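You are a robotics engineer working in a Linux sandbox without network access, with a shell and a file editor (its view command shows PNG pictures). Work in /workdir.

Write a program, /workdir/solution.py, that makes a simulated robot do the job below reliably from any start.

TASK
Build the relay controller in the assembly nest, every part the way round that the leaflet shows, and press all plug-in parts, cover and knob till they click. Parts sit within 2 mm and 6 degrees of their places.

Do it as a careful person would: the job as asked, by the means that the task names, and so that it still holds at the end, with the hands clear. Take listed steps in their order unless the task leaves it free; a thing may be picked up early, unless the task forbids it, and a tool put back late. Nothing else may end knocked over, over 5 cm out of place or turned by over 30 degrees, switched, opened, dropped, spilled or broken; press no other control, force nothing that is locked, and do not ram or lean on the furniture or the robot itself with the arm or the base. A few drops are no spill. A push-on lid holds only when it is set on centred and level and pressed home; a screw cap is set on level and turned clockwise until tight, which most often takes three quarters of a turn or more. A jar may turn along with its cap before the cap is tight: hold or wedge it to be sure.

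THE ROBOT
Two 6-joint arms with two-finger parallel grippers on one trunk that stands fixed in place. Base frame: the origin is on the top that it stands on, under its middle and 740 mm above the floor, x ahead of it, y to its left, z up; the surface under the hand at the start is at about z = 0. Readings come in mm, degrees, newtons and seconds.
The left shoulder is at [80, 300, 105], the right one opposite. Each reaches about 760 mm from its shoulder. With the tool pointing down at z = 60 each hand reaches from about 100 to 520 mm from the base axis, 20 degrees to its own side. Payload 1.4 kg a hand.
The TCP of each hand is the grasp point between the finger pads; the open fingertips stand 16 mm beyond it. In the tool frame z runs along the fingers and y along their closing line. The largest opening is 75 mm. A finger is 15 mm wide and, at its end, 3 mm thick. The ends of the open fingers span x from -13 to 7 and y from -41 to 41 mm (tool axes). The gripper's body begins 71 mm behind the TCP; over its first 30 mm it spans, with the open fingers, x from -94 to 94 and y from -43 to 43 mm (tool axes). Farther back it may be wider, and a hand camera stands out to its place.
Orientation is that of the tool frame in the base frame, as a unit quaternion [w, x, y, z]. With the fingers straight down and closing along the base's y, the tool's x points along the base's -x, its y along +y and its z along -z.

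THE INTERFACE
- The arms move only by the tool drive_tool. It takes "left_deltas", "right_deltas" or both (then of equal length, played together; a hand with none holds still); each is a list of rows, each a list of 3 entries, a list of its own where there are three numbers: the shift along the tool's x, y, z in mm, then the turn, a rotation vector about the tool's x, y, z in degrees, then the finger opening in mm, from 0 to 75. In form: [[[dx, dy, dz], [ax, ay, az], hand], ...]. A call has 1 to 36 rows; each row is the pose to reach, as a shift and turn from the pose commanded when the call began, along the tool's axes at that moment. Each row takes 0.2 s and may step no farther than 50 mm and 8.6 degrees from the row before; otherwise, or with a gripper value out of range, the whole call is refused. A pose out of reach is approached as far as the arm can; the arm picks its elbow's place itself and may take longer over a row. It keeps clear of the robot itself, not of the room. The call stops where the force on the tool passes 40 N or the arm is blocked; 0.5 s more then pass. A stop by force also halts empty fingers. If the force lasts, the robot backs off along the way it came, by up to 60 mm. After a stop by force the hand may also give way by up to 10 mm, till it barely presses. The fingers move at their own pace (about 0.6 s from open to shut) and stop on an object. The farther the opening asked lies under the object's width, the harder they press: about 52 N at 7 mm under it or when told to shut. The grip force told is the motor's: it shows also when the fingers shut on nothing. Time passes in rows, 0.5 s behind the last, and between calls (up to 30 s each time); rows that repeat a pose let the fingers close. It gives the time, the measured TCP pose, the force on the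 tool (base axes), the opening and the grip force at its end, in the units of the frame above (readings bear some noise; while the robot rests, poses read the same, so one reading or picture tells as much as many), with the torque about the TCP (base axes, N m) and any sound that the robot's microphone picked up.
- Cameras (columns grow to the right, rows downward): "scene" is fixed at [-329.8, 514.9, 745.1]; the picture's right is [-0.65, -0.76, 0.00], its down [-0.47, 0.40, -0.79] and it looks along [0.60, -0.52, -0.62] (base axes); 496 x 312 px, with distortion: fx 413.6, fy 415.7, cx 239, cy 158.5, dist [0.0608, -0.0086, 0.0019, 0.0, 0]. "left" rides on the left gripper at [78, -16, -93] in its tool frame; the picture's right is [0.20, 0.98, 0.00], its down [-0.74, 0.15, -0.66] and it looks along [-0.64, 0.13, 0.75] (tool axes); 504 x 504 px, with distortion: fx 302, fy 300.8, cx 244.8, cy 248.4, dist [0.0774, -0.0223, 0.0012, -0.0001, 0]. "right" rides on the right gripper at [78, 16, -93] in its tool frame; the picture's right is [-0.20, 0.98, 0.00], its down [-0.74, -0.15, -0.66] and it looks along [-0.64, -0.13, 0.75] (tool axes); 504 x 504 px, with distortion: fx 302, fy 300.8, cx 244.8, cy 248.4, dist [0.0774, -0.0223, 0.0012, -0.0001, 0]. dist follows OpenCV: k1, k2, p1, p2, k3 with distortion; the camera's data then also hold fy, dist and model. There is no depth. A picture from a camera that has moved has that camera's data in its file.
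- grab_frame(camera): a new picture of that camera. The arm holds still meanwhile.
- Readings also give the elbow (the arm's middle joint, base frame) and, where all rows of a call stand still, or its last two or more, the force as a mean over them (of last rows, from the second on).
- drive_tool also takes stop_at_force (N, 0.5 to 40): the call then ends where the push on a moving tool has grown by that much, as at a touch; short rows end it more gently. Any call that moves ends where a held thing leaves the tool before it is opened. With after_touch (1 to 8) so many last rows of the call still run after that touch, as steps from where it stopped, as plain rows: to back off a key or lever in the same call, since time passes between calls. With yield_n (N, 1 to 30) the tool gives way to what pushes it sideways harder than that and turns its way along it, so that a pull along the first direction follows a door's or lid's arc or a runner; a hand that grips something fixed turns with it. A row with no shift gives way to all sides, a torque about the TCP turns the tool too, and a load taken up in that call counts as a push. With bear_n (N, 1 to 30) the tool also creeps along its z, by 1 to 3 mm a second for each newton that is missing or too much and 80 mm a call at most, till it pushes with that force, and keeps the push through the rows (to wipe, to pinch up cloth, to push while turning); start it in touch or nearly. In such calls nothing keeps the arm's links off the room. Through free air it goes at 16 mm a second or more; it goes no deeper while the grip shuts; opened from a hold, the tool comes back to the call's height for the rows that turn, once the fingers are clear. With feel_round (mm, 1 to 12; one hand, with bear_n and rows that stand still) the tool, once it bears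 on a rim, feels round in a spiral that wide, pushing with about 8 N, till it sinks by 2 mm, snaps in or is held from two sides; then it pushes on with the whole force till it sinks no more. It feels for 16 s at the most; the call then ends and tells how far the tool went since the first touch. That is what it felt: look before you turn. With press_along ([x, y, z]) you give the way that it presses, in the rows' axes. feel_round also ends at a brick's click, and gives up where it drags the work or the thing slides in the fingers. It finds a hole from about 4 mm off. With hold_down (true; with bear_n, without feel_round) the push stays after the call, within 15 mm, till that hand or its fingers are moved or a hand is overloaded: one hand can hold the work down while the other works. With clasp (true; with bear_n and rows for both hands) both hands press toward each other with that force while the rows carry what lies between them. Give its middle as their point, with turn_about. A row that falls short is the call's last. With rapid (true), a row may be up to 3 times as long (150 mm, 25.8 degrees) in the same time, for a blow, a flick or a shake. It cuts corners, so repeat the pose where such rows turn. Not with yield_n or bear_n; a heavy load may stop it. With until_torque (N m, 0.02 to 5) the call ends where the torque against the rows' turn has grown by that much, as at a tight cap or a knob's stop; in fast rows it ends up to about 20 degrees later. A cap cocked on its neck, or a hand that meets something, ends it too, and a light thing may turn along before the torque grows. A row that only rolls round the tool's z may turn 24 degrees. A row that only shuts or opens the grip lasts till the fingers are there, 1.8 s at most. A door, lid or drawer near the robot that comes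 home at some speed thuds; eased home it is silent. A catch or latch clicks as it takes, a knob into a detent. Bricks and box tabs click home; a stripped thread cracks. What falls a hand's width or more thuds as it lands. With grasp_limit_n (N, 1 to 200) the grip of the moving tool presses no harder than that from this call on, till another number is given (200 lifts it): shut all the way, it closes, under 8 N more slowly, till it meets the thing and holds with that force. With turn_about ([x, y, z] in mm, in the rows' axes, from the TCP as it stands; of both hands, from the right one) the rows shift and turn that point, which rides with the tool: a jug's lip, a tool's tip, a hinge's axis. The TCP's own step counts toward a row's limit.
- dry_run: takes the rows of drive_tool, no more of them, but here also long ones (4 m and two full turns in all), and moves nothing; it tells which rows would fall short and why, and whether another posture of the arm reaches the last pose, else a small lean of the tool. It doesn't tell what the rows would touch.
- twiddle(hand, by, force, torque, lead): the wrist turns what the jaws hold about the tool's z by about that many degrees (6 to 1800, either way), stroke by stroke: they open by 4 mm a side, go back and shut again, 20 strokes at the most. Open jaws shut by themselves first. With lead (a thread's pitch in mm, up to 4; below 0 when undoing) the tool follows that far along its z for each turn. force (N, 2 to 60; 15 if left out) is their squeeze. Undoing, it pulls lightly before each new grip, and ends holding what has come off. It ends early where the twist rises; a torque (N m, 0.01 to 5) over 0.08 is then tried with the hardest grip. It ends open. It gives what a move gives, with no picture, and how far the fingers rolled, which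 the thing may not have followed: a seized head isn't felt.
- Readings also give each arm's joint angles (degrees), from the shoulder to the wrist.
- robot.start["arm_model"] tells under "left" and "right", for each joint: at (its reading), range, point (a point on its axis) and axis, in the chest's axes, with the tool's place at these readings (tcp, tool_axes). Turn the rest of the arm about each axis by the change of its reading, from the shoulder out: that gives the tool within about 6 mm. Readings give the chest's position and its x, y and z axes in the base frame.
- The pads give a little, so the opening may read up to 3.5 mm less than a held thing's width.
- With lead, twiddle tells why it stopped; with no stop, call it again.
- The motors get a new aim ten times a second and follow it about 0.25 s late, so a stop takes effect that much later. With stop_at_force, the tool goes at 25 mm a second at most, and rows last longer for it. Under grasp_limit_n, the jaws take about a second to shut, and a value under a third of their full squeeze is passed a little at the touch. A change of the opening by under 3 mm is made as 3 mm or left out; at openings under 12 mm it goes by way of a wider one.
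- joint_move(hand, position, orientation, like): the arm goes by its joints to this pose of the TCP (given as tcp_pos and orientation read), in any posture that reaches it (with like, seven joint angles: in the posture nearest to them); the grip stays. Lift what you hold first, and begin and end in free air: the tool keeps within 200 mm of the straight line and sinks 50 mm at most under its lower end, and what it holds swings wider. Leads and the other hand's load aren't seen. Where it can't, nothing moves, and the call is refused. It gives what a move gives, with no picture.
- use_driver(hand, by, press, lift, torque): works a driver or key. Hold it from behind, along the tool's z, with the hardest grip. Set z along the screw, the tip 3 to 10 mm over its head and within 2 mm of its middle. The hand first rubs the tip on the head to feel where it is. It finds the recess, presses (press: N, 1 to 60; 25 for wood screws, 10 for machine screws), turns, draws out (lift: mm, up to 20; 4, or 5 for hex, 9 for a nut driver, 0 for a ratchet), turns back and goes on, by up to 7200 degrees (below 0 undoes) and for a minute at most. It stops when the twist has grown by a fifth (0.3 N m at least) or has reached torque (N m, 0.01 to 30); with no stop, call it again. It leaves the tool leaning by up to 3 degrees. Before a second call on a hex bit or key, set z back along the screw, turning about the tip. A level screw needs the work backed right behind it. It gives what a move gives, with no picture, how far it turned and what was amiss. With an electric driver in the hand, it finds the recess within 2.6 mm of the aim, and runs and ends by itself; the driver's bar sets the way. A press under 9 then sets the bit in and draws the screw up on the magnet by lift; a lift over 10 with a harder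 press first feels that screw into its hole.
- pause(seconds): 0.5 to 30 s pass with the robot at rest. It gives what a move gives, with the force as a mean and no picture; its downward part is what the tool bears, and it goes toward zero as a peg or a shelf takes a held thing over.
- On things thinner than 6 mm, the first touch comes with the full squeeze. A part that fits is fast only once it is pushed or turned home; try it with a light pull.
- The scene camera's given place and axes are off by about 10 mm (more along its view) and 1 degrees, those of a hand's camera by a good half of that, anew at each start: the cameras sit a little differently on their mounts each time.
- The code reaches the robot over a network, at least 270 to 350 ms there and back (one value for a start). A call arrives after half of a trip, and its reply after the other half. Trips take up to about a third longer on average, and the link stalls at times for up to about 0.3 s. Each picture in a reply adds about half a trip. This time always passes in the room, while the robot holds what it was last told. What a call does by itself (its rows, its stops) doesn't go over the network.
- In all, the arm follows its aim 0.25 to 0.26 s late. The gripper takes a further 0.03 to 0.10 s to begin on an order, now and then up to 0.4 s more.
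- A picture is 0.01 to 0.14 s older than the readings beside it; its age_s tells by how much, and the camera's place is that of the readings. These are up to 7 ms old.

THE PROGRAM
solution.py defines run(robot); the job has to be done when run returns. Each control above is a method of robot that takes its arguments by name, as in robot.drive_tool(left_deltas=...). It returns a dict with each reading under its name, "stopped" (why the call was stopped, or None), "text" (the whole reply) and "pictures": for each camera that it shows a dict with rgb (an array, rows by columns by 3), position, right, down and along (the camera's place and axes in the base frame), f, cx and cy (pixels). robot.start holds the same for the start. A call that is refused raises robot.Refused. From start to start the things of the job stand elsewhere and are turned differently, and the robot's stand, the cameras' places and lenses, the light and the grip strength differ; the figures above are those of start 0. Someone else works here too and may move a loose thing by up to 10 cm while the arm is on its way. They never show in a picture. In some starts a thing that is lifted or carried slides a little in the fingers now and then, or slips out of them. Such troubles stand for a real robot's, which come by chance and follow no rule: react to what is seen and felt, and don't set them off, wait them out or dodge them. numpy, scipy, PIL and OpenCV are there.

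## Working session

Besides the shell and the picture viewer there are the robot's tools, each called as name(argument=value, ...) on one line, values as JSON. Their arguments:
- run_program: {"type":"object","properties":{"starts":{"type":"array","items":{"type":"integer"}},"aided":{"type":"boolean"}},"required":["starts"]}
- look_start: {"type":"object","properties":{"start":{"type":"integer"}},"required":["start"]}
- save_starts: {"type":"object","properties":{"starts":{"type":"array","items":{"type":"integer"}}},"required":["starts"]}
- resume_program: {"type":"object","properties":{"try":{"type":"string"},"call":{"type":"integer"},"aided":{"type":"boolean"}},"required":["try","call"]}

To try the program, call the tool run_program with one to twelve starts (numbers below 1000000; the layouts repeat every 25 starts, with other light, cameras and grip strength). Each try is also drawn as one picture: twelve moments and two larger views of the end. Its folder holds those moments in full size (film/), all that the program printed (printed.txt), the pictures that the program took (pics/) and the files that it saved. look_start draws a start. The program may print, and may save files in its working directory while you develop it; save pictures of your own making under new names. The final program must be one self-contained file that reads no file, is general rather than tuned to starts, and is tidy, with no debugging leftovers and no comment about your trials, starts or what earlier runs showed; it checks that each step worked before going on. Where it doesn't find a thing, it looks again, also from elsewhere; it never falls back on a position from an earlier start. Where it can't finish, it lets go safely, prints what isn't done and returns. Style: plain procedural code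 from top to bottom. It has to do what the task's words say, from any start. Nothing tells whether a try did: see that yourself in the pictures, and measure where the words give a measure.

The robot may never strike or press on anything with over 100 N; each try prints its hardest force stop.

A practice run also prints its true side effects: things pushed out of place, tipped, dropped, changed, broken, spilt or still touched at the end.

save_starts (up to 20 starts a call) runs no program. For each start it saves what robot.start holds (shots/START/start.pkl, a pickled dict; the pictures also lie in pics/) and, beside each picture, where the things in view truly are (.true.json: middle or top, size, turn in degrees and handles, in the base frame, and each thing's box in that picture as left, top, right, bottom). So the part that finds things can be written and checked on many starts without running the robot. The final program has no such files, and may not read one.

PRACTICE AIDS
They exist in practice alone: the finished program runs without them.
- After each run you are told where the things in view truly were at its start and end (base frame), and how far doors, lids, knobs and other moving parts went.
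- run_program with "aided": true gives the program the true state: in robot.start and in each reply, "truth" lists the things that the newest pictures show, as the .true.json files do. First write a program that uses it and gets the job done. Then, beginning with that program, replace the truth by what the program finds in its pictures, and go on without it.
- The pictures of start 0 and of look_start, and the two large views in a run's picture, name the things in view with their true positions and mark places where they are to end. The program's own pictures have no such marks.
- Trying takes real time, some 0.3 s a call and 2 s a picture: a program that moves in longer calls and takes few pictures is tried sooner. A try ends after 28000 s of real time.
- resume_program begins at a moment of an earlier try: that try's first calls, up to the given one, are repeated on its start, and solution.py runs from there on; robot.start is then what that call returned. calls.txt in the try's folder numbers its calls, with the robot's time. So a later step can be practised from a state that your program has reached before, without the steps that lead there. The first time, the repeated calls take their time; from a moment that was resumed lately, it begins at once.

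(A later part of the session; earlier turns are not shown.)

View /workdir/v/a.png

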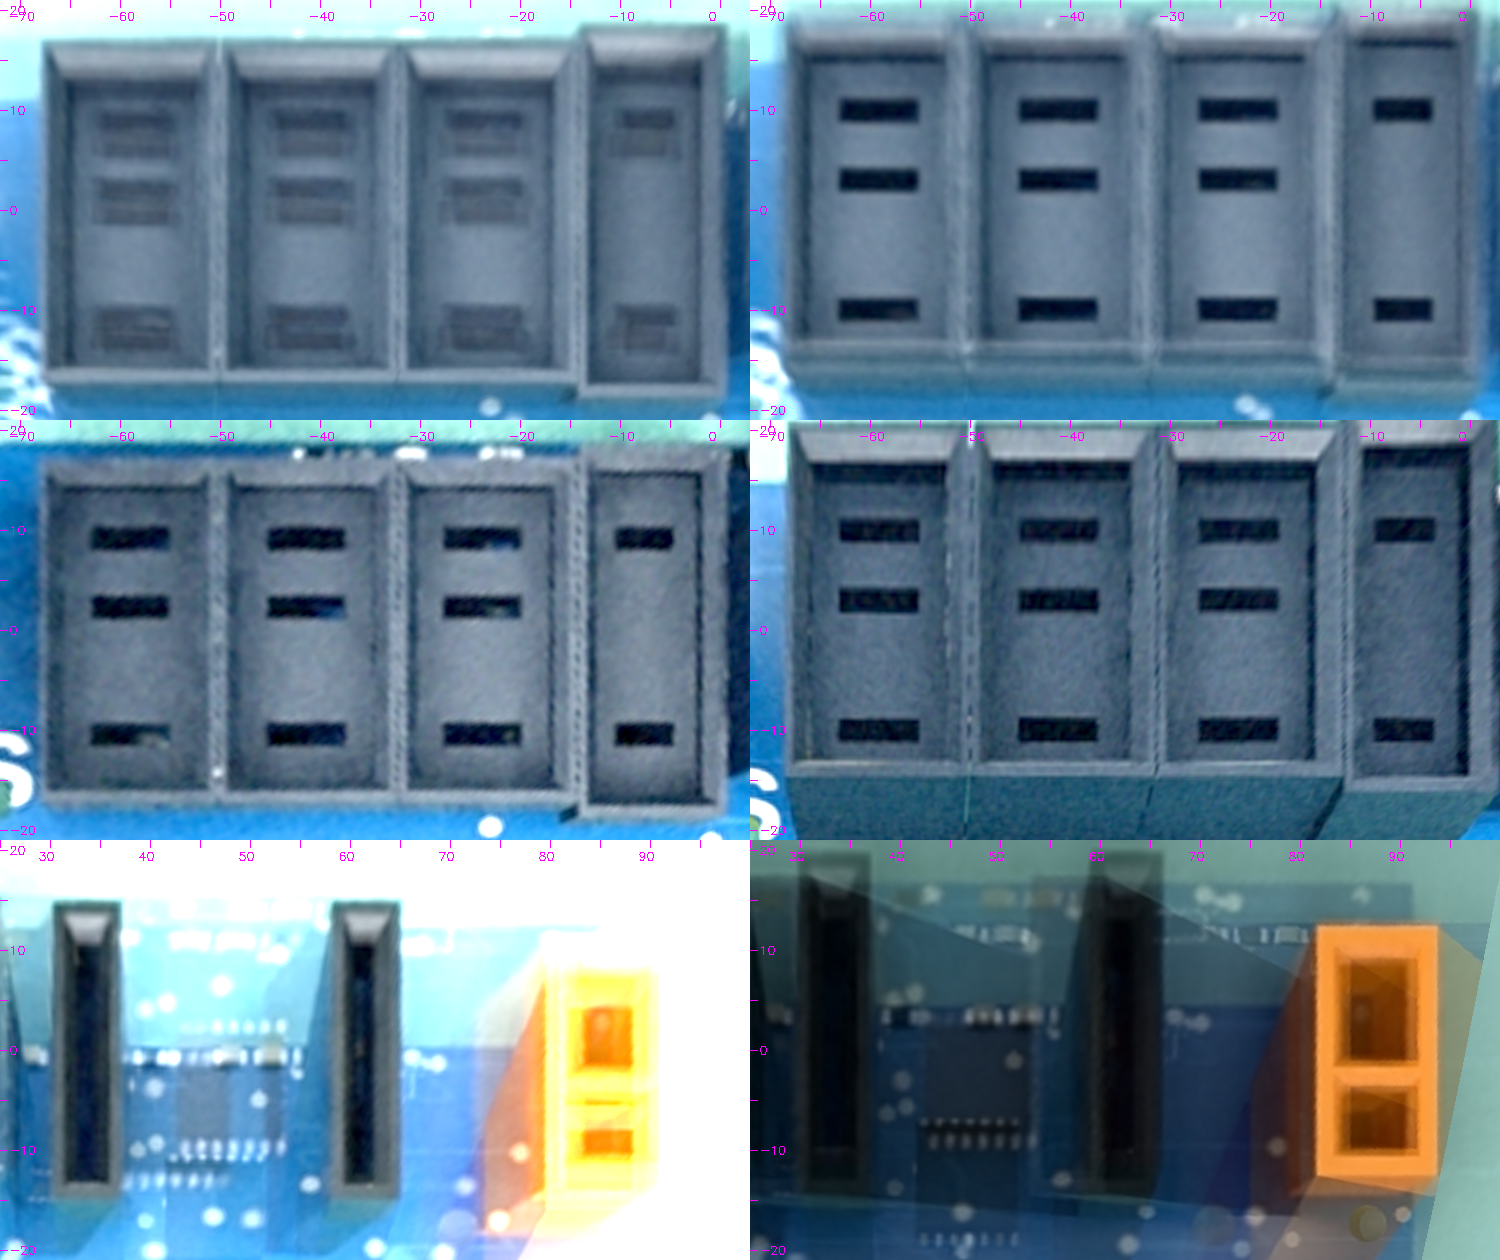

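```bash
cd /workdir; ls -la . dev runs; cat dev/kin.py dev/h.py
```

```text
.:
total 40
drwxr-xr-x  8 agent agent 4096 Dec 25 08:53 .
drwxr-xr-x 22 root  root  4096 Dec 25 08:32 ..
drwxr-xr-x  3 agent agent 4096 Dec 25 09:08 dev
drwxr-xr-x  2 agent agent 4096 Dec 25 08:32 pics
drwxr-xr-x  7 agent agent 4096 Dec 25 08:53 runs
drwxr-xr-x 30 agent agent 4096 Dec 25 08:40 shots
-rw-r--r--  1 agent agent 2684 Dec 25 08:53 solution.py
drwxr-xr-x  3 agent agent 4096 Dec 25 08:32 start0
drwxr-xr-x  2 agent agent 4096 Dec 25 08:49 v

dev:
total 72
drwxr-xr-x 3 agent agent  4096 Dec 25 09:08 .
drwxr-xr-x 8 agent agent  4096 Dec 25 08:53 ..
-rw-r--r-- 1 agent agent   278 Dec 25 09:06 Wb.pkl
drwxr-xr-x 2 agent agent  4096 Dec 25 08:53 __pycache__
-rw-r--r-- 1 agent agent  3578 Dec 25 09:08 board.pkl
-rw-r--r-- 1 agent agent  3233 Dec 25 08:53 h.py
-rw-r--r-- 1 agent agent  2668 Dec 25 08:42 kin.py
-rw-r--r-- 1 agent agent  1852 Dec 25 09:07 m_board.py
-rw-r--r-- 1 agent agent  1010 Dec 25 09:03 m_nest.py
-rw-r--r-- 1 agent agent  1079 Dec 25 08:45 mont.py
-rw-r--r-- 1 agent agent  4476 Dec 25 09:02 nest.pkl
-rw-r--r-- 1 agent agent  4486 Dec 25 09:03 nest2.pkl
-rw-r--r-- 1 agent agent 10536 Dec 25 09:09 vis0.py
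-rw-r--r-- 1 agent agent  1314 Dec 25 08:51 zoom.py

runs:
total 28
drwxr-xr-x 7 agent agent 4096 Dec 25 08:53 .
drwxr-xr-x 8 agent agent 4096 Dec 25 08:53 ..
drwxr-xr-x 3 agent agent 4096 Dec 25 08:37 002_start1
drwxr-xr-x 4 agent agent 4096 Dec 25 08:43 004_start0
drwxr-xr-x 4 agent agent 4096 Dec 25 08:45 005_start0
drwxr-xr-x 4 agent agent 4096 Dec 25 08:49 006_start0
drwxr-xr-x 4 agent agent 4096 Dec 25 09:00 007_start25
import numpy as np
from scipy.spatial.transform import Rotation as Rot
def rx(a):
    c,s=np.cos(a),np.sin(a); return np.array([[1,0,0],[0,c,-s],[0,s,c]])
def ry(a):
    c,s=np.cos(a),np.sin(a); return np.array([[c,0,s],[0,1,0],[-s,0,c]])
def rz(a):
    c,s=np.cos(a),np.sin(a); return np.array([[c,-s,0],[s,c,0],[0,0,1]])
def pose(R=None,p=(0,0,0)):
    T=np.eye(4)
    if R is not None: T[:3,:3]=R
    T[:3,3]=p; return T
def inv(T):
    return pose(T[:3,:3].T,-T[:3,:3].T@T[:3,3])
SIDE={'left':1,'right':-1}
PAR=np.array([20,105,264,-60,245,74,44.0,166.3])
LO=np.radians([-148,-88,2,-88,2,-118]); HI=np.radians([173,118,175,88,178,118])
def fk(hand,q,par=None,links=False):
    a,h,l1,fx,fz,l3,tx,tz=PAR if par is None else par
    s=SIDE[hand]
    R=rz(-s*q[0]); p0=np.array([60,300*s,h])+R@[a,0,0]
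    R=R@ry(q[1]); p1=p0+R@[0,0,l1]
    R=R@ry(q[2]); p2=p1+R@[fx,0,fz]
    R=R@ry(q[3]); p3=p2+R@[0,0,l3]
    R=R@rx(-s*(q[4]-np.pi/2))@rz(-s*q[5])
    T=pose(R,p3+R@[tx,0,tz])
    return (T,[p0,p1,p2,p3]) if links else T
def ik(hand,T):
    a,h,l1,fx,fz,l3,tx,tz=PAR; s=SIDE[hand]
    R=T[:3,:3]; w=T[:3,3]-R@[tx,0,tz]-[60,300*s,h]
    az=np.arctan2(w[1],w[0]); M=rz(-az)@R
    tot=np.arctan2(M[0,2],M[2,2]); b=np.arcsin(np.clip(-M[1,2],-1,1)); c=np.arctan2(M[1,0],M[1,1])
    r=np.hypot(w[0],w[1])-a-l3*np.sin(tot); z=w[2]-l3*np.cos(tot)
    l2=np.hypot(fx,fz); k=(r*r+z*z-l1*l1-l2*l2)/(2*l1*l2)
    if abs(k)>1: return None
    e=np.arccos(k); q2=np.arctan2(r,z)-np.arctan2(l2*np.sin(e),l1+l2*np.cos(e)); q3=e-np.arctan2(fx,fz)
    q4=(tot-q2-q3+np.pi)%(2*np.pi)-np.pi
    return np.array([-s*az,q2,q3,q4,np.pi/2-s*b,-s*c])
def margin(q):
    return -1 if q is None else np.degrees(min((q-LO).min(),(HI-q).min()))
def tcp(r,hand):
    w,x,y,z=r[hand+'_orientation']
    return pose(Rot.from_quat([x,y,z,w]).as_matrix(),r[hand+'_tcp_pos'])
def joints(r,hand):
    return np.radians(np.delete(np.array(r[hand+'_joint angles'],float),2))
def campose(p):
    R=np.stack([p['right'],p['down'],p['along']],1); u,_,vt=np.linalg.svd(R)
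    return pose(u@vt,p['position'])
def quat(T):
    x,y,z,w=Rot.from_matrix(T[:3,:3]).as_quat(); return [float(w),float(x),float(y),float(z)]
def rv(R): return np.degrees(Rot.from_matrix(R[:3,:3]).as_rotvec())
def _mount(s):
    R=np.array([[0.2027*s,-0.7387,-0.6428],[0.9792,0.1529*s,0.1330*s],[0,-0.6564,0.7544]]); u,_,vt=np.linalg.svd(R)
    return pose(u@vt,[77.5,-16*s,-92.8])
MOUNT={'left':_mount(1),'right':_mount(-1)}
def tool(p,yaw=0,pitch=0,roll=0):
    """tool pose: heading yaw, pitched forward by pitch, rolled about own z (deg)"""
    return pose(rz(np.radians(yaw))@ry(np.pi-np.radians(pitch))@rz(np.radians(roll)),p)
import pickle,time,numpy as np
from kin import *
np.set_printoptions(precision=2,suppress=True,linewidth=200)
class H:
    def __init__(s,robot):
        s.r=robot; s.log=[('start',{},robot.start)]; s.last=robot.start; s.cmd={h:tcp(robot.start,h) for h in SIDE}; s.open={h:75 for h in SIDE}
    def call(s,name,**k):
        t=time.time()
        try: r=getattr(s.r,name)(**k)
        except s.r.Refused as e:
            print('REFUSED',name,e); return None
        s.log.append((name,k,r))
        if 'left_tcp_pos' in r: s.last=r
        s.dt=time.time()-t
        return r
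    def jm(s,hand,T,quiet=False):
        q=ik(hand,T)
        if margin(q)<1: print('no ik',hand,T[:3,3],None if q is None else np.degrees(q)); return None
        r=s.call('joint_move',hand=hand,position=[float(x) for x in T[:3,3]],orientation=quat(T),like=[float(x) for x in np.insert(np.degrees(q),2,0)])
        if r is None: return r
        s.cmd[hand]=T
        if not quiet: s.rep(hand,'jm')
        return r
    def rep(s,hand,tag=''):
        r=s.last; T=s.cmd[hand]; M=tcp(r,hand); q=ik(hand,T)
        print(tag,len(s.log)-1,hand,'t',r['t'],'real %.1f'%s.dt,'cmd',T[:3,3],'err',M[:3,3]-T[:3,3],rv(M@inv(T)),'dq',None if q is None else np.degrees(joints(r,hand)-q),'F',r[hand+'_contact_force'],'gap',r[hand+'_finger_gap'],r['stopped'] or '',list(r.get('pictures') or []))
    def pic(s,cam):
        r=s.call('grab_frame',camera=cam); print('pic',len(s.log)-1,cam,'real %.1f'%s.dt); return r['pictures'][cam]
    def rows(s,hand,Ts,op=None):
        C=inv(s.cmd[hand]); op=s.open[hand] if op is None else op
        return [[[float(x) for x in (C@T)[:3,3]],[float(x) for x in rv(C@T)],float(op)] for T in Ts]
    def line(s,hand,T,op=None,step=30,ang=7,hold=0,**k):
        A=s.cmd[hand]; w=rv(inv(A)@T)
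        n=int(max(1,np.ceil(np.linalg.norm(T[:3,3]-A[:3,3])/step),np.ceil(np.linalg.norm(w)/ang)))
        Ts=[pose(A[:3,:3]@Rot.from_rotvec(np.radians(w)*(i+1)/n).as_matrix(),A[:3,3]+(T[:3,3]-A[:3,3])*(i+1)/n) for i in range(n)]+[T]*hold
        r=s.call('drive_tool',**{hand+'_deltas':s.rows(hand,Ts,op)},**k)
        if r is None: return r
        s.cmd[hand]=T
        if op is not None: s.open[hand]=op
        s.rep(hand,'ln'); return r
    def save(s,name='log.pkl'):
        pickle.dump(s.log,open(name,'wb'))
def view(hand,target,dist,az,el,px=(245,130),minz=25,prefer=None):
    """tool pose whose camera sees target at pixel px from azimuth az/elevation el (direction target->camera)"""
    d=np.array([(px[0]-244.8)/302,(px[1]-248.4)/301,1.0]); d/=np.linalg.norm(d)
    az,el=np.radians([az,el]); u=-np.array([np.cos(el)*np.cos(az),np.cos(el)*np.sin(az),np.sin(el)])
    R0=Rot.align_vectors([u],[d])[0].as_matrix(); best=None
    for a in np.radians(np.arange(0,360,5)):
        T=pose(Rot.from_rotvec(u*a).as_matrix()@R0,np.array(target)-u*dist)@inv(MOUNT[hand])
        q=ik(hand,T); m=margin(q)
        pts=np.array([[x,y,z,1] for x,z in((-13,16),(7,16),(-94,-71),(94,-93),(-94,-101),(-100,-200)) for y in(-43,43)])@T.T
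        if m<3 or pts[:,2].min()<minz or (prefer and not prefer(pts)): continue
        s=min(m,15)-20*T[2,2]
        if best is None or s>best[0]: best=(s,T)
    return None if best is None else best[1]
```

```bash
cd /workdir; cat dev/vis0.py dev/zoom.py dev/m_nest.py dev/m_board.py dev/mont.py
```

```text
import numpy as np, cv2
from scipy.spatial import ConvexHull
from kin import *
def hull(points,colour):
    points=np.array(points,float); h=ConvexHull(points)
    planes,face=np.unique(np.round(h.equations,5)+0.0,axis=0,return_inverse=True)
    edges={tuple(sorted(np.delete(tri,k))) for i,tri in enumerate(h.simplices) for k in range(3) if face[i]!=face[h.neighbors[i,k]]}
    return dict(points=points,planes=planes,edges=sorted(edges),colour=colour)
def boxp(x0,x1,y0,y1,z0,z1): return [(x,y,z) for x in(x0,x1) for y in(y0,y1) for z in(z0,z1)]
def cylp(x,y,r,z0,z1,n=20): return [(x+r*np.cos(a),y+r*np.sin(a),z) for a in np.arange(n)*2*np.pi/n for z in(z0,z1)]
def model(spec,step=1.0):
    S=[hull(p,c) for p,c in spec]
    V=np.vstack([s['points'] for s in S]); off=np.cumsum([0]+[len(s['points']) for s in S])
    ia,ib,fr,ed=[],[],[],[]; e=0
    for s,o in zip(S,off):
        for a,b in s['edges']:
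            n=max(1,int(np.linalg.norm(V[o+a]-V[o+b])/step)); ia+=[o+a]*n; ib+=[o+b]*n; fr+=list((np.arange(n)+.5)/n); ed+=[e]*n; e+=1
    ia,ib,fr=np.array(ia),np.array(ib),np.array(fr)[:,None]
    t=V[ib]-V[ia]; L=np.linalg.norm(t,axis=1,keepdims=True)
    return dict(V=V,ia=ia,ib=ib,fr=fr,edge=np.array(ed),P=V[ia]+t*fr,tan=t/L,end=(np.minimum(fr,1-fr)*L)[:,0],
        planes=np.vstack([s['planes'] for s in S]),solid=np.concatenate([[i]*len(s['planes']) for i,s in enumerate(S)]),
        colour=np.array([s['colour'] for s in S],float))
def xf(T,P): return P@T[:3,:3].T+T[:3,3]
def project(pic,P):
    x,y=P[...,0]/P[...,2],P[...,1]/P[...,2]; k1,k2,p1,p2=pic['dist'][:4]; r=np.minimum(x*x+y*y,2.0); g=1+k1*r+k2*r*r
    return np.stack([pic['f']*(x*g+2*p1*x*y+p2*(r+2*x*x))+pic['cx'],pic['fy']*(y*g+p1*(r+2*y*y)+2*p2*x*y)+pic['cy']],-1)
def rays(pic,px):
    K=np.array([[pic['f'],0,pic['cx']],[0,pic['fy'],pic['cy']],[0,0,1]])
    u=cv2.undistortPoints(np.array(px,float).reshape(-1,1,2),K,np.array(pic['dist'],float))[:,0]
    return np.c_[u,np.ones(len(u))]
def cast(scene,D):
    """scene: [(model, camera<-model)], D: rays with z=1.  gives depth, colour, normal(cam), owner"""
    n=len(D); best=np.full(n,1e-6,np.float32); col=np.full((n,3),-1.0); nor=np.zeros((n,3)); own=np.full(n,-1)
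    for k,(m,T) in enumerate(scene):
        N=m['planes'][:,:3]@T[:3,:3].T; b=N@T[:3,3]-m['planes'][:,3]
        G=(N/b[:,None]).astype(np.float32); fr=b<0
        sf,sb=m['solid'][fr],m['solid'][~fr]
        F=G[fr]@D.T.astype(np.float32); B=G[~fr]@D.T.astype(np.float32)
        ids,st=np.unique(sf,return_index=True)
        en=np.minimum.reduceat(F,st); ex=np.maximum.reduceat(B,np.unique(sb,return_index=True)[1])[ids]
        en[en<ex]=0; w=en.argmax(0); s=en[w,np.arange(n)]; hit=s>best
        best[hit]=s[hit]; own[hit]=k; col[hit]=m['colour'][ids[w[hit]]]
        nor[hit]=N[fr][np.where(sf[:,None]==ids[w[hit]],F[:,hit],9).argmin(0)]
    return 1/best,col,nor,own
def samples(pic,scene,k,gap=3.0):
    m,T=scene[k]; P=xf(T,m['P']); t=m['tan']@T[:3,:3].T
    z=np.maximum(P[:,2],1); u=P[:,:2]/z[:,None]; d=(t[:,:2]-u*t[:,2:])/z[:,None]*pic['f']; L=np.linalg.norm(d,axis=1)
    px=project(pic,P); h,w=pic['rgb'].shape[:2]
    cum=np.cumsum(L*np.linalg.norm(np.diff(m['P'],axis=0,prepend=m['P'][:1]),axis=1).clip(0,2))//gap
    ok=(P[:,2]>20)&(px>4).all(1)&(px[:,0]<w-5)&(px[:,1]<h-5)&(m['end']*L>0.9)&(np.diff(cum,prepend=-1)>0)
    i=np.flatnonzero(ok)
    if len(i)==0: return None
    i=i[cast(scene,np.c_[u[i],np.ones(len(i))])[0]>P[i,2]-0.25]
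    if len(i)==0: return None
    n=np.c_[-d[i,1],d[i,0]]/L[i,None]
    za,ca,na,oa=cast(scene,np.c_[u[i]-n*.4/pic['f'],np.ones(len(i))]); zb,cb,nb,ob=cast(scene,np.c_[u[i]+n*.4/pic['f'],np.ones(len(i))])
    hue=np.abs(ca-cb).max(1)>1; crease=(na*nb).sum(1)<0.85; jump=np.abs(za-zb)>2.5
    far=np.where(hue,1.4,3.0)[:,None]/pic['f']
    alone=(np.abs(cast(scene,np.c_[u[i]-n*far,np.ones(len(i))])[1]-ca).max(1)<1)&(np.abs(cast(scene,np.c_[u[i]+n*far,np.ones(len(i))])[1]-cb).max(1)<1)
    ok=(hue|crease|jump)&((oa==k)|(ob==k))&alone
    i=i[ok]; n=n[ok]
    q=project(pic,P[i]+t[i]*0.1)-px[i]; q/=np.linalg.norm(q,axis=1,keepdims=True)
    return dict(i=i,px=px[i],n=np.c_[-q[:,1],q[:,0]],ca=ca[ok],cb=cb[ok],na=na[ok],nb=nb[ok],hue=hue[ok],own=np.c_[oa,ob][ok])
def measure(pic,S,R,ground=(105,150,135)):
    if 'img' not in pic: pic['img']=pic['rgb'].astype(np.float32)
    s=np.arange(-R-1,R+1.01,.5); t=np.c_[S['n'][:,1],-S['n'][:,0]]
    prof=0
    for a in(-1,0,1):
        xy=(S['px'][:,None]+S['n'][:,None]*s[None,:,None]+t[:,None]*a).astype(np.float32)
        prof=prof+cv2.remap(pic['img'],xy[...,0],xy[...,1],cv2.INTER_CUBIC,borderMode=cv2.BORDER_REPLICATE)/3
    g=(prof[:,3:]+prof[:,2:-1]-prof[:,1:-2]-prof[:,:-3])/2; s=(s[3:]+s[:-3])/2
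    ca=np.where(S['ca']<0,ground,S['ca']); cb=np.where(S['cb']<0,ground,S['cb']); e=cb-ca
    e=e/np.maximum(np.linalg.norm(e,axis=1,keepdims=True),1e-6)
    sc=np.where(S['hue'][:,None],(g*e[:,None]).sum(2),np.linalg.norm(g,axis=2))
    mid=sc[:,1:-1]; pk=np.where((mid>sc[:,:-2])&(mid>=sc[:,2:])&(mid>2),mid,0)
    j=np.argsort(-pk,1)[:,:4]; r=np.arange(len(j))[:,None]
    a,b,c=sc[r,j],sc[r,j+1],sc[r,j+2]
    S['off']=s[j+1]+.5*np.clip(.5*(a-c)/np.minimum(a-2*b+c,-1e-6),-.5,.5); S['str']=pk[r,j]
    return S
def assign(S,pred,sig):
    top=S['str'].max(1,keepdims=True)+1e-6
    w=(S['str']/top)*S['str']/(S['str']+8)*np.exp(-.5*((S['off']-pred[:,None])/sig)**2)
    tot=w.sum(1); tgt=(w*S['off']).sum(1)/(tot+1e-12)
    return tgt,tot/(tot+0.1)*np.where(S['hue'],1,.5)
def twist(x): return pose(Rot.from_rotvec(x[3:]).as_matrix(),x[:3])
def jac(pic,S,m,T):
    P=m['P'][S['i']]; C=xf(T,P); n=S['n']
    g=np.c_[n,-(n*C[:,:2]).sum(1)/C[:,2]]*pic['f']/C[:,2:]; g=g@T[:3,:3]
    return np.c_[g,np.cross(P,g)]
def fit(pic,m,T,others=(),sigs=(6,3,1.5,.8),prior=(20,.2)):
    W=np.diag([prior[0]**-2]*3+[prior[1]**-2]*3)
    for sg in sigs:
        S=samples(pic,[(m,T)]+list(others),0)
        if S is None or len(S['i'])<8: return T,0
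        measure(pic,S,int(2.5*sg+1)); J=jac(pic,S,m,T); x=np.zeros(6)
        for s in np.linspace(sg,sg*.55,6):
            tg,w=assign(S,J@x,s); w=w/(s*s*4)
            x=np.linalg.solve(J.T@(J*w[:,None])+W,J.T@(w*tg))
        T=T@twist(x)
    tg,w=assign(S,J@x,.5)
    return T,w[S['hue']].mean()
def overlay(pic,scene,box=None,s=4,gamma=.7,ks=None,pad=8):
    from zoom import zoom
    SS=[samples(pic,scene,k,1.5) for k in (ks or range(len(scene)))]; SS=[S for S in SS if S is not None]
    if box is None:
        p=np.vstack([S['px'] for S in SS]); box=np.r_[p.min(0)-pad,p.max(0)+pad].astype(int)
        if s>50: s=s/max(box[2]-box[0],box[3]-box[1])
    im=zoom(pic['rgb'],[int(b) for b in box],s,gamma)
    for S in SS:
        for p,h in zip((S['px']-box[:2]+.5)*s-.5,S['hue']): cv2.circle(im,(int(p[0]*16),int(p[1]*16)),12,(255,0,255) if h else (0,255,255),-1,cv2.LINE_AA,4)
    return im
def bundle(fn,par,free,views,sigs=(3,2,1.2,.8,.6),psig=3.0,verbose=True):
    """views: [dict(pic,T,others)] ; refines poses and free params"""
    par=dict(par); p0=dict(par)
    for sg in sigs:
        m=model(fn(par)); dV=[]
        for f in free:
            q=dict(par); q[f]+=.01; dV.append((np.vstack([np.array(p,float) for p,c in fn(q)])-m['V'])/.01)
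        dV=np.array(dV); nf=len(free); L=[]
        for v in views:
            S=samples(v['pic'],[(m,v['T'])]+v.get('others',[]),0,2); measure(v['pic'],S,int(2.5*sg+1)); J=jac(v['pic'],S,m,v['T']); i=S['i']
            dP=dV[:,m['ia'][i]]*(1-m['fr'][i])+dV[:,m['ib'][i]]*m['fr'][i]
            L.append((S,np.c_[(dP*J[None,:,:3]).sum(2).T,J]))
        n=nf+6*len(views); x=np.zeros(n)
        for s in np.linspace(sg,sg*.6,6):
            A=np.diag([psig**-2]*nf+[1e-3,1e-3,1e-3,25,25,25]*len(views)); b=np.zeros(n); b[:nf]=[(p0[f]-par[f])/psig**2 for f in free]; q=[]
            for k,(S,J) in enumerate(L):
                ix=np.r_[0:nf,nf+6*k:nf+6*k+6]; tg,w=assign(S,J@x[ix],s); q.append((w[S['hue']].mean(),np.sqrt((w*(tg-J@x[ix])**2).sum()/w.sum()))); w=w/(s*s*4)
                A[np.ix_(ix,ix)]+=J.T@(J*w[:,None]); b[ix]+=J.T@(w*tg)
            x=np.linalg.solve(A,b)
        for j,f in enumerate(free): par[f]+=x[j]
        for k,v in enumerate(views): v['T']=v['T']@twist(x[nf+6*k:nf+6*k+6])
    sd=np.sqrt(np.diag(np.linalg.inv(A)))
    if verbose:
        print(' '.join(f'{f}={par[f]:.2f}({sd[j]:.2f})' for j,f in enumerate(free))); print('q',np.round(np.array(q).T,2).tolist())
    return par
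def pnp(pic,P,px):
    ok,r,t=cv2.solvePnP(np.array(P,float),rays(pic,px)[:,:2].copy(),np.eye(3),None,flags=cv2.SOLVEPNP_SQPNP)
    return pose(cv2.Rodrigues(r)[0],t[:,0])
def onplane(pic,px,z=0,C=None):
    C=campose(pic) if C is None else C; d=rays(pic,px)@C[:3,:3].T
    return C[:3,3]+d*((z-C[2,3])/d[:,2:])
def multi(pic,m,T0,n=25,dp=12,dr=2,sigs=(8,5,3,1.5,.8),seed=0,others=()):
    rg=np.random.default_rng(seed); best=(T0,-1)
    for k in range(n):
        T=T0@twist(np.r_[rg.normal(0,dp,3),np.radians(rg.normal(0,dr,3))]*(k>0))
        r=fit(pic,m,T,others,sigs)
        if r[1]>best[1]: best=r
    return best
CAL7={'left':[-0.35,1.49,-2.43,3.74,1.73,-0.53,6.02,-8.12,-7.12,-0.35,-0.16,-0.26],'right':[0.05,0.85,-1.22,2.08,1.7,-0.4,10.37,-4.22,10.69,-0.08,0.13,-0.2]}
def cam7(pic):
    h=pic['hand']; x=np.array(CAL7[h]); q=ik(h,campose(pic)@inv(MOUNT[h]))
    return fk(h,q+np.radians(x[:6]))@MOUNT[h]@twist(np.r_[x[6:9],np.radians(x[9:12])])
def triang(obs):
    A=np.zeros((3,3)); b=np.zeros(3)
    for pic,C,px in obs:
        d=C[:3,:3]@rays(pic,[px])[0]; d/=np.linalg.norm(d); M=np.eye(3)-np.outer(d,d); A+=M; b+=M@C[:3,3]
    return np.linalg.solve(A,b)
def ortho(views,box,plane,s=10,gamma=.5,gain=1,axis=2,grid=5):
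    x0,x1,y0,y1=box; X,Y=np.meshgrid(np.arange(x0,x1,1/s)+.5/s,np.arange(y1,y0,-1/s)-.5/s); c=[X,Y]; c.insert(axis,X*0+plane); P=np.stack(c,-1); acc=0; n=0
    for pic,T in views:
        u=project(pic,xf(T,P)).astype(np.float32); ok=((u>1)&(u<502)).all(-1)[...,None]
        acc=acc+ok*cv2.remap(pic['rgb'].astype(np.float32),u[...,0],u[...,1],cv2.INTER_CUBIC); n=n+ok
    im=(255*np.clip(gain*acc/np.maximum(n,1)/255,0,1)**gamma).astype(np.uint8)
    for x in range(-(-x0//grid)*grid,x1,grid):
        cv2.line(im,(int((x-x0)*s),0),(int((x-x0)*s),7),(255,0,255)); 
        if x%(2*grid)==0: cv2.putText(im,str(x),(int((x-x0)*s)-12,20),0,.4,(255,0,255))
    for y in range(-(-y0//grid)*grid,y1,grid):
        cv2.line(im,(0,int((y1-y)*s)),(7,int((y1-y)*s)),(255,0,255))
        if y%(2*grid)==0: cv2.putText(im,str(y),(9,int((y1-y)*s)+4),0,.4,(255,0,255))
    return im
import sys,cv2,numpy as np
def zoom(img,box,s=5,gamma=1.0,grid=10):
    x0,y0,x1,y1=box
    M=np.array([[1/s,0,x0-0.5+0.5/s],[0,1/s,y0-0.5+0.5/s]])
    im=cv2.warpAffine(img,M,(int((x1-x0)*s),int((y1-y0)*s)),flags=cv2.INTER_CUBIC|cv2.WARP_INVERSE_MAP)
    im=(255*(im/255.0)**gamma).astype(np.uint8)
    if grid:
        for x in range(-(-x0//grid)*grid,x1,grid):
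            X=int((x-x0+0.5)*s); cv2.line(im,(X,0),(X,6),(255,0,255),1)
            if x%(2*grid)==0: cv2.putText(im,str(x),(X-12,18),0,0.4,(255,0,255),1)
        for y in range(-(-y0//grid)*grid,y1,grid):
            Y=int((y-y0+0.5)*s); cv2.line(im,(0,Y),(6,Y),(255,0,255),1)
            if y%(2*grid)==0: cv2.putText(im,str(y),(8,Y+4),0,0.4,(255,0,255),1)
    return im
def tile(ims,cols,out='/workdir/v/a.png'):
    h=max(i.shape[0] for i in ims); w=max(i.shape[1] for i in ims); cols=min(cols,len(ims))
    W=np.zeros((h*((len(ims)+cols-1)//cols),w*cols,3),np.uint8)
    for k,i in enumerate(ims): W[(k//cols)*h:(k//cols)*h+i.shape[0],(k%cols)*w:(k%cols)*w+i.shape[1]]=i
    cv2.imwrite(out,W[:,:,::-1])
def pics(run):
    import pickle,glob
    L=pickle.load(open(glob.glob(f'/workdir/runs/{run:03d}_*/log.pkl')[0],'rb'))
    return {i:dict(r['pictures'][k['camera']],hand=k['camera'],reply=r) for i,(n,k,r) in enumerate(L) if n=='grab_frame'}
from vis0 import *
DK=(40,44,55); AL=(190,190,188); YE=(225,195,20)
def nest(p):
    g=lambda *k:[p[i] for i in k]
    L,W,H,h,yi,yo,xs,xe,xi,xo,c,cz,yg,ye=g('L','W','H','h','yi','yo','xs','xe','xi','xo','c','cz','yg','ye')
    S=[(boxp(-L+p['dx'],L+p['dx'],-W,W,H-.1,H),AL),(boxp(-p['m0'],-p['m1'],-p['mw'],p['mw'],H-.05,H+.05),YE),(boxp(-p['lx'],p['lx'],-p['l0'],-p['l1'],H-.05,H+.05),(235,235,235))]
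    prof=lambda a,b:[(a,H),(b,H),(b,H+h),(a+c,H+h),(a,H+h-cz)]
    for sx in(-1,1):
        for sy in(-1,1):
            S.append(([(sx*x,sy*y,z) for x in(xs,xe) for y,z in prof(yi,yo)],DK))
    S.append(([(x,y,z) for y in(-ye,ye) for x,z in prof(xi,xo)],DK))
    for sy in(-1,1): S.append(([(-x,sy*y,z) for y in(yg,ye) for x,z in prof(xi,xo)],DK))
    return S
NP=dict(L=123,W=44,H=8,h=7,yi=28.6,yo=36,xs=66,xe=110,xi=102.6,xo=110,c=2.5,cz=3.5,yg=10,ye=28.6,dx=0,m0=119,m1=109,mw=8,lx=25,l0=42,l1=32)
NP.update(L=124.5,W=44.7,h=7.2,xs=62,xe=109.8,xo=109.8,m0=122.8,m1=113,lx=32,l0=44.6,l1=34.8,c=2.5,cz=4)
from vis0 import *
BL=(20,60,110); BK=(30,33,38); GR=(40,150,80); OR=(225,125,25); HO=(5,5,5); GY=(60,64,72)
def frame(x,y,a,b,ia,ib,z0,z1,col):
    return [(boxp(x-a,x-ia,y-b,y+b,z0,z1),col),(boxp(x+ia,x+a,y-b,y+b,z0,z1),col),(boxp(x-ia,x+ia,y-b,y-ib,z0,z1),col),(boxp(x-ia,x+ia,y+ib,y+b,z0,z1),col)]
def board(p):
    t=p['t']; S=[(boxp(-96,96,-p['W'],p['W'],t-.1,t),BL)]
    for k,c in(('g',GR),('o',OR)):
        S+=frame(p[k+'x'],p[k+'y'],p['ha'],p[k+'b'],p['hia'],p[k+'b']-p['ha']+p['hia'],t,p['hz'],c)
        S.append((boxp(p[k+'x']-p['hia'],p[k+'x']+p['hia'],p[k+'d']-p['hd'],p[k+'d']+p['hd'],t,p['hz']-.5),c))
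    for k in range(3):
        x=p['rx']+k*p['rp']; S.append((boxp(x-p['ra'],x+p['ra'],p['ry']-p['rb'],p['ry']+p['rb'],t,p['rf']),BK))
        S+=frame(x,p['ry'],p['ra'],p['rb'],p['ra']-p['rw'],p['rb']-p['rw'],p['rf'],p['rz'],BK)
        for y in('s1','s2','s3'): S.append((boxp(x-p['sa'],x+p['sa'],p[y]-p['sb'],p[y]+p['sb'],t,p['rf']+.05),HO))
    x=p['fx']; S.append((boxp(x-p['fa'],x+p['fa'],p['fy']-p['fb'],p['fy']+p['fb'],t,p['ff']),BK))
    S+=frame(x,p['fy'],p['fa'],p['fb'],p['fa']-p['rw'],p['fb']-p['rw'],p['ff'],p['fz'],BK)
    for y in('f1','f2'): S.append((boxp(x-p['fsa'],x+p['fsa'],p[y]-p['sb'],p[y]+p['sb'],t,p['ff']+.05),HO))
    S.append((boxp(p['tx']-p['ta'],p['tx']+p['ta'],p['ty']-p['tb'],p['ty']+p['tb'],t,p['tz']),(40,44,50)))
    for k in'12':
        S.append((boxp(p['d'+k]-p['da'],p['d'+k]+p['da'],p['dy'+k]-p['db'+k],p['dy'+k]+p['db'+k],t,p['dz']),BK))
    return S
BP=dict(t=1.6,W=22,gx=-88.5,gy=0,ox=86,oy=0,ha=6,hia=4.2,gb=15,ob=13,hz=18,gd=5,od=-3,hd=.8,rx=-59.2,rp=17.3,ra=8.6,rb=17,ry=0,rf=7,rz=9,rw=1.5,sa=3.3,sb=1.3,s1=-10.6,s2=2.6,s3=9.5,
 fx=-7.4,fy=0,fa=7.2,fb=18.6,ff=7,fz=9,fsa=2.8,f1=-11,f2=11,tx=14.5,ty=0,ta=10.5,tb=13.4,tz=26.6,d1=33.7,d2=61.4,dy1=0,dy2=0,da=3.3,db1=14.7,db2=14.7,dz=22)
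import sys
from PIL import Image,ImageDraw
def mont(files,out,cols=3,scale=1,rot=False,crop=None):
    ims=[]
    for f in files:
        im=Image.open(f).convert('RGB')
        if crop: im=im.crop(crop)
        if rot: im=im.rotate(180)
        if scale!=1: im=im.resize((int(im.width*scale),int(im.height*scale)),Image.BICUBIC)
        ImageDraw.Draw(im).text((2,2),f.split('/')[-1][:-4],fill=(255,0,255)); ims.append(im)
    w=max(i.width for i in ims); h=max(i.height for i in ims); cols=min(cols,len(ims))
    W=Image.new('RGB',(w*cols,h*((len(ims)+cols-1)//cols)))
    for i,im in enumerate(ims): W.paste(im,((i%cols)*w,(i//cols)*h))
    W.save(out)
if __name__=='__main__':
    import argparse
    a=argparse.ArgumentParser(); a.add_argument('files',nargs='+'); a.add_argument('-o',default='/workdir/v/m.png'); a.add_argument('-c',type=int,default=3); a.add_argument('-s',type=float,default=1); a.add_argument('-r',action='store_true'); a.add_argument('--crop')
    a=a.parse_args(); mont(a.files,a.o,a.c,a.s,a.r,None if not a.crop else tuple(map(int,a.crop.split(','))))
```

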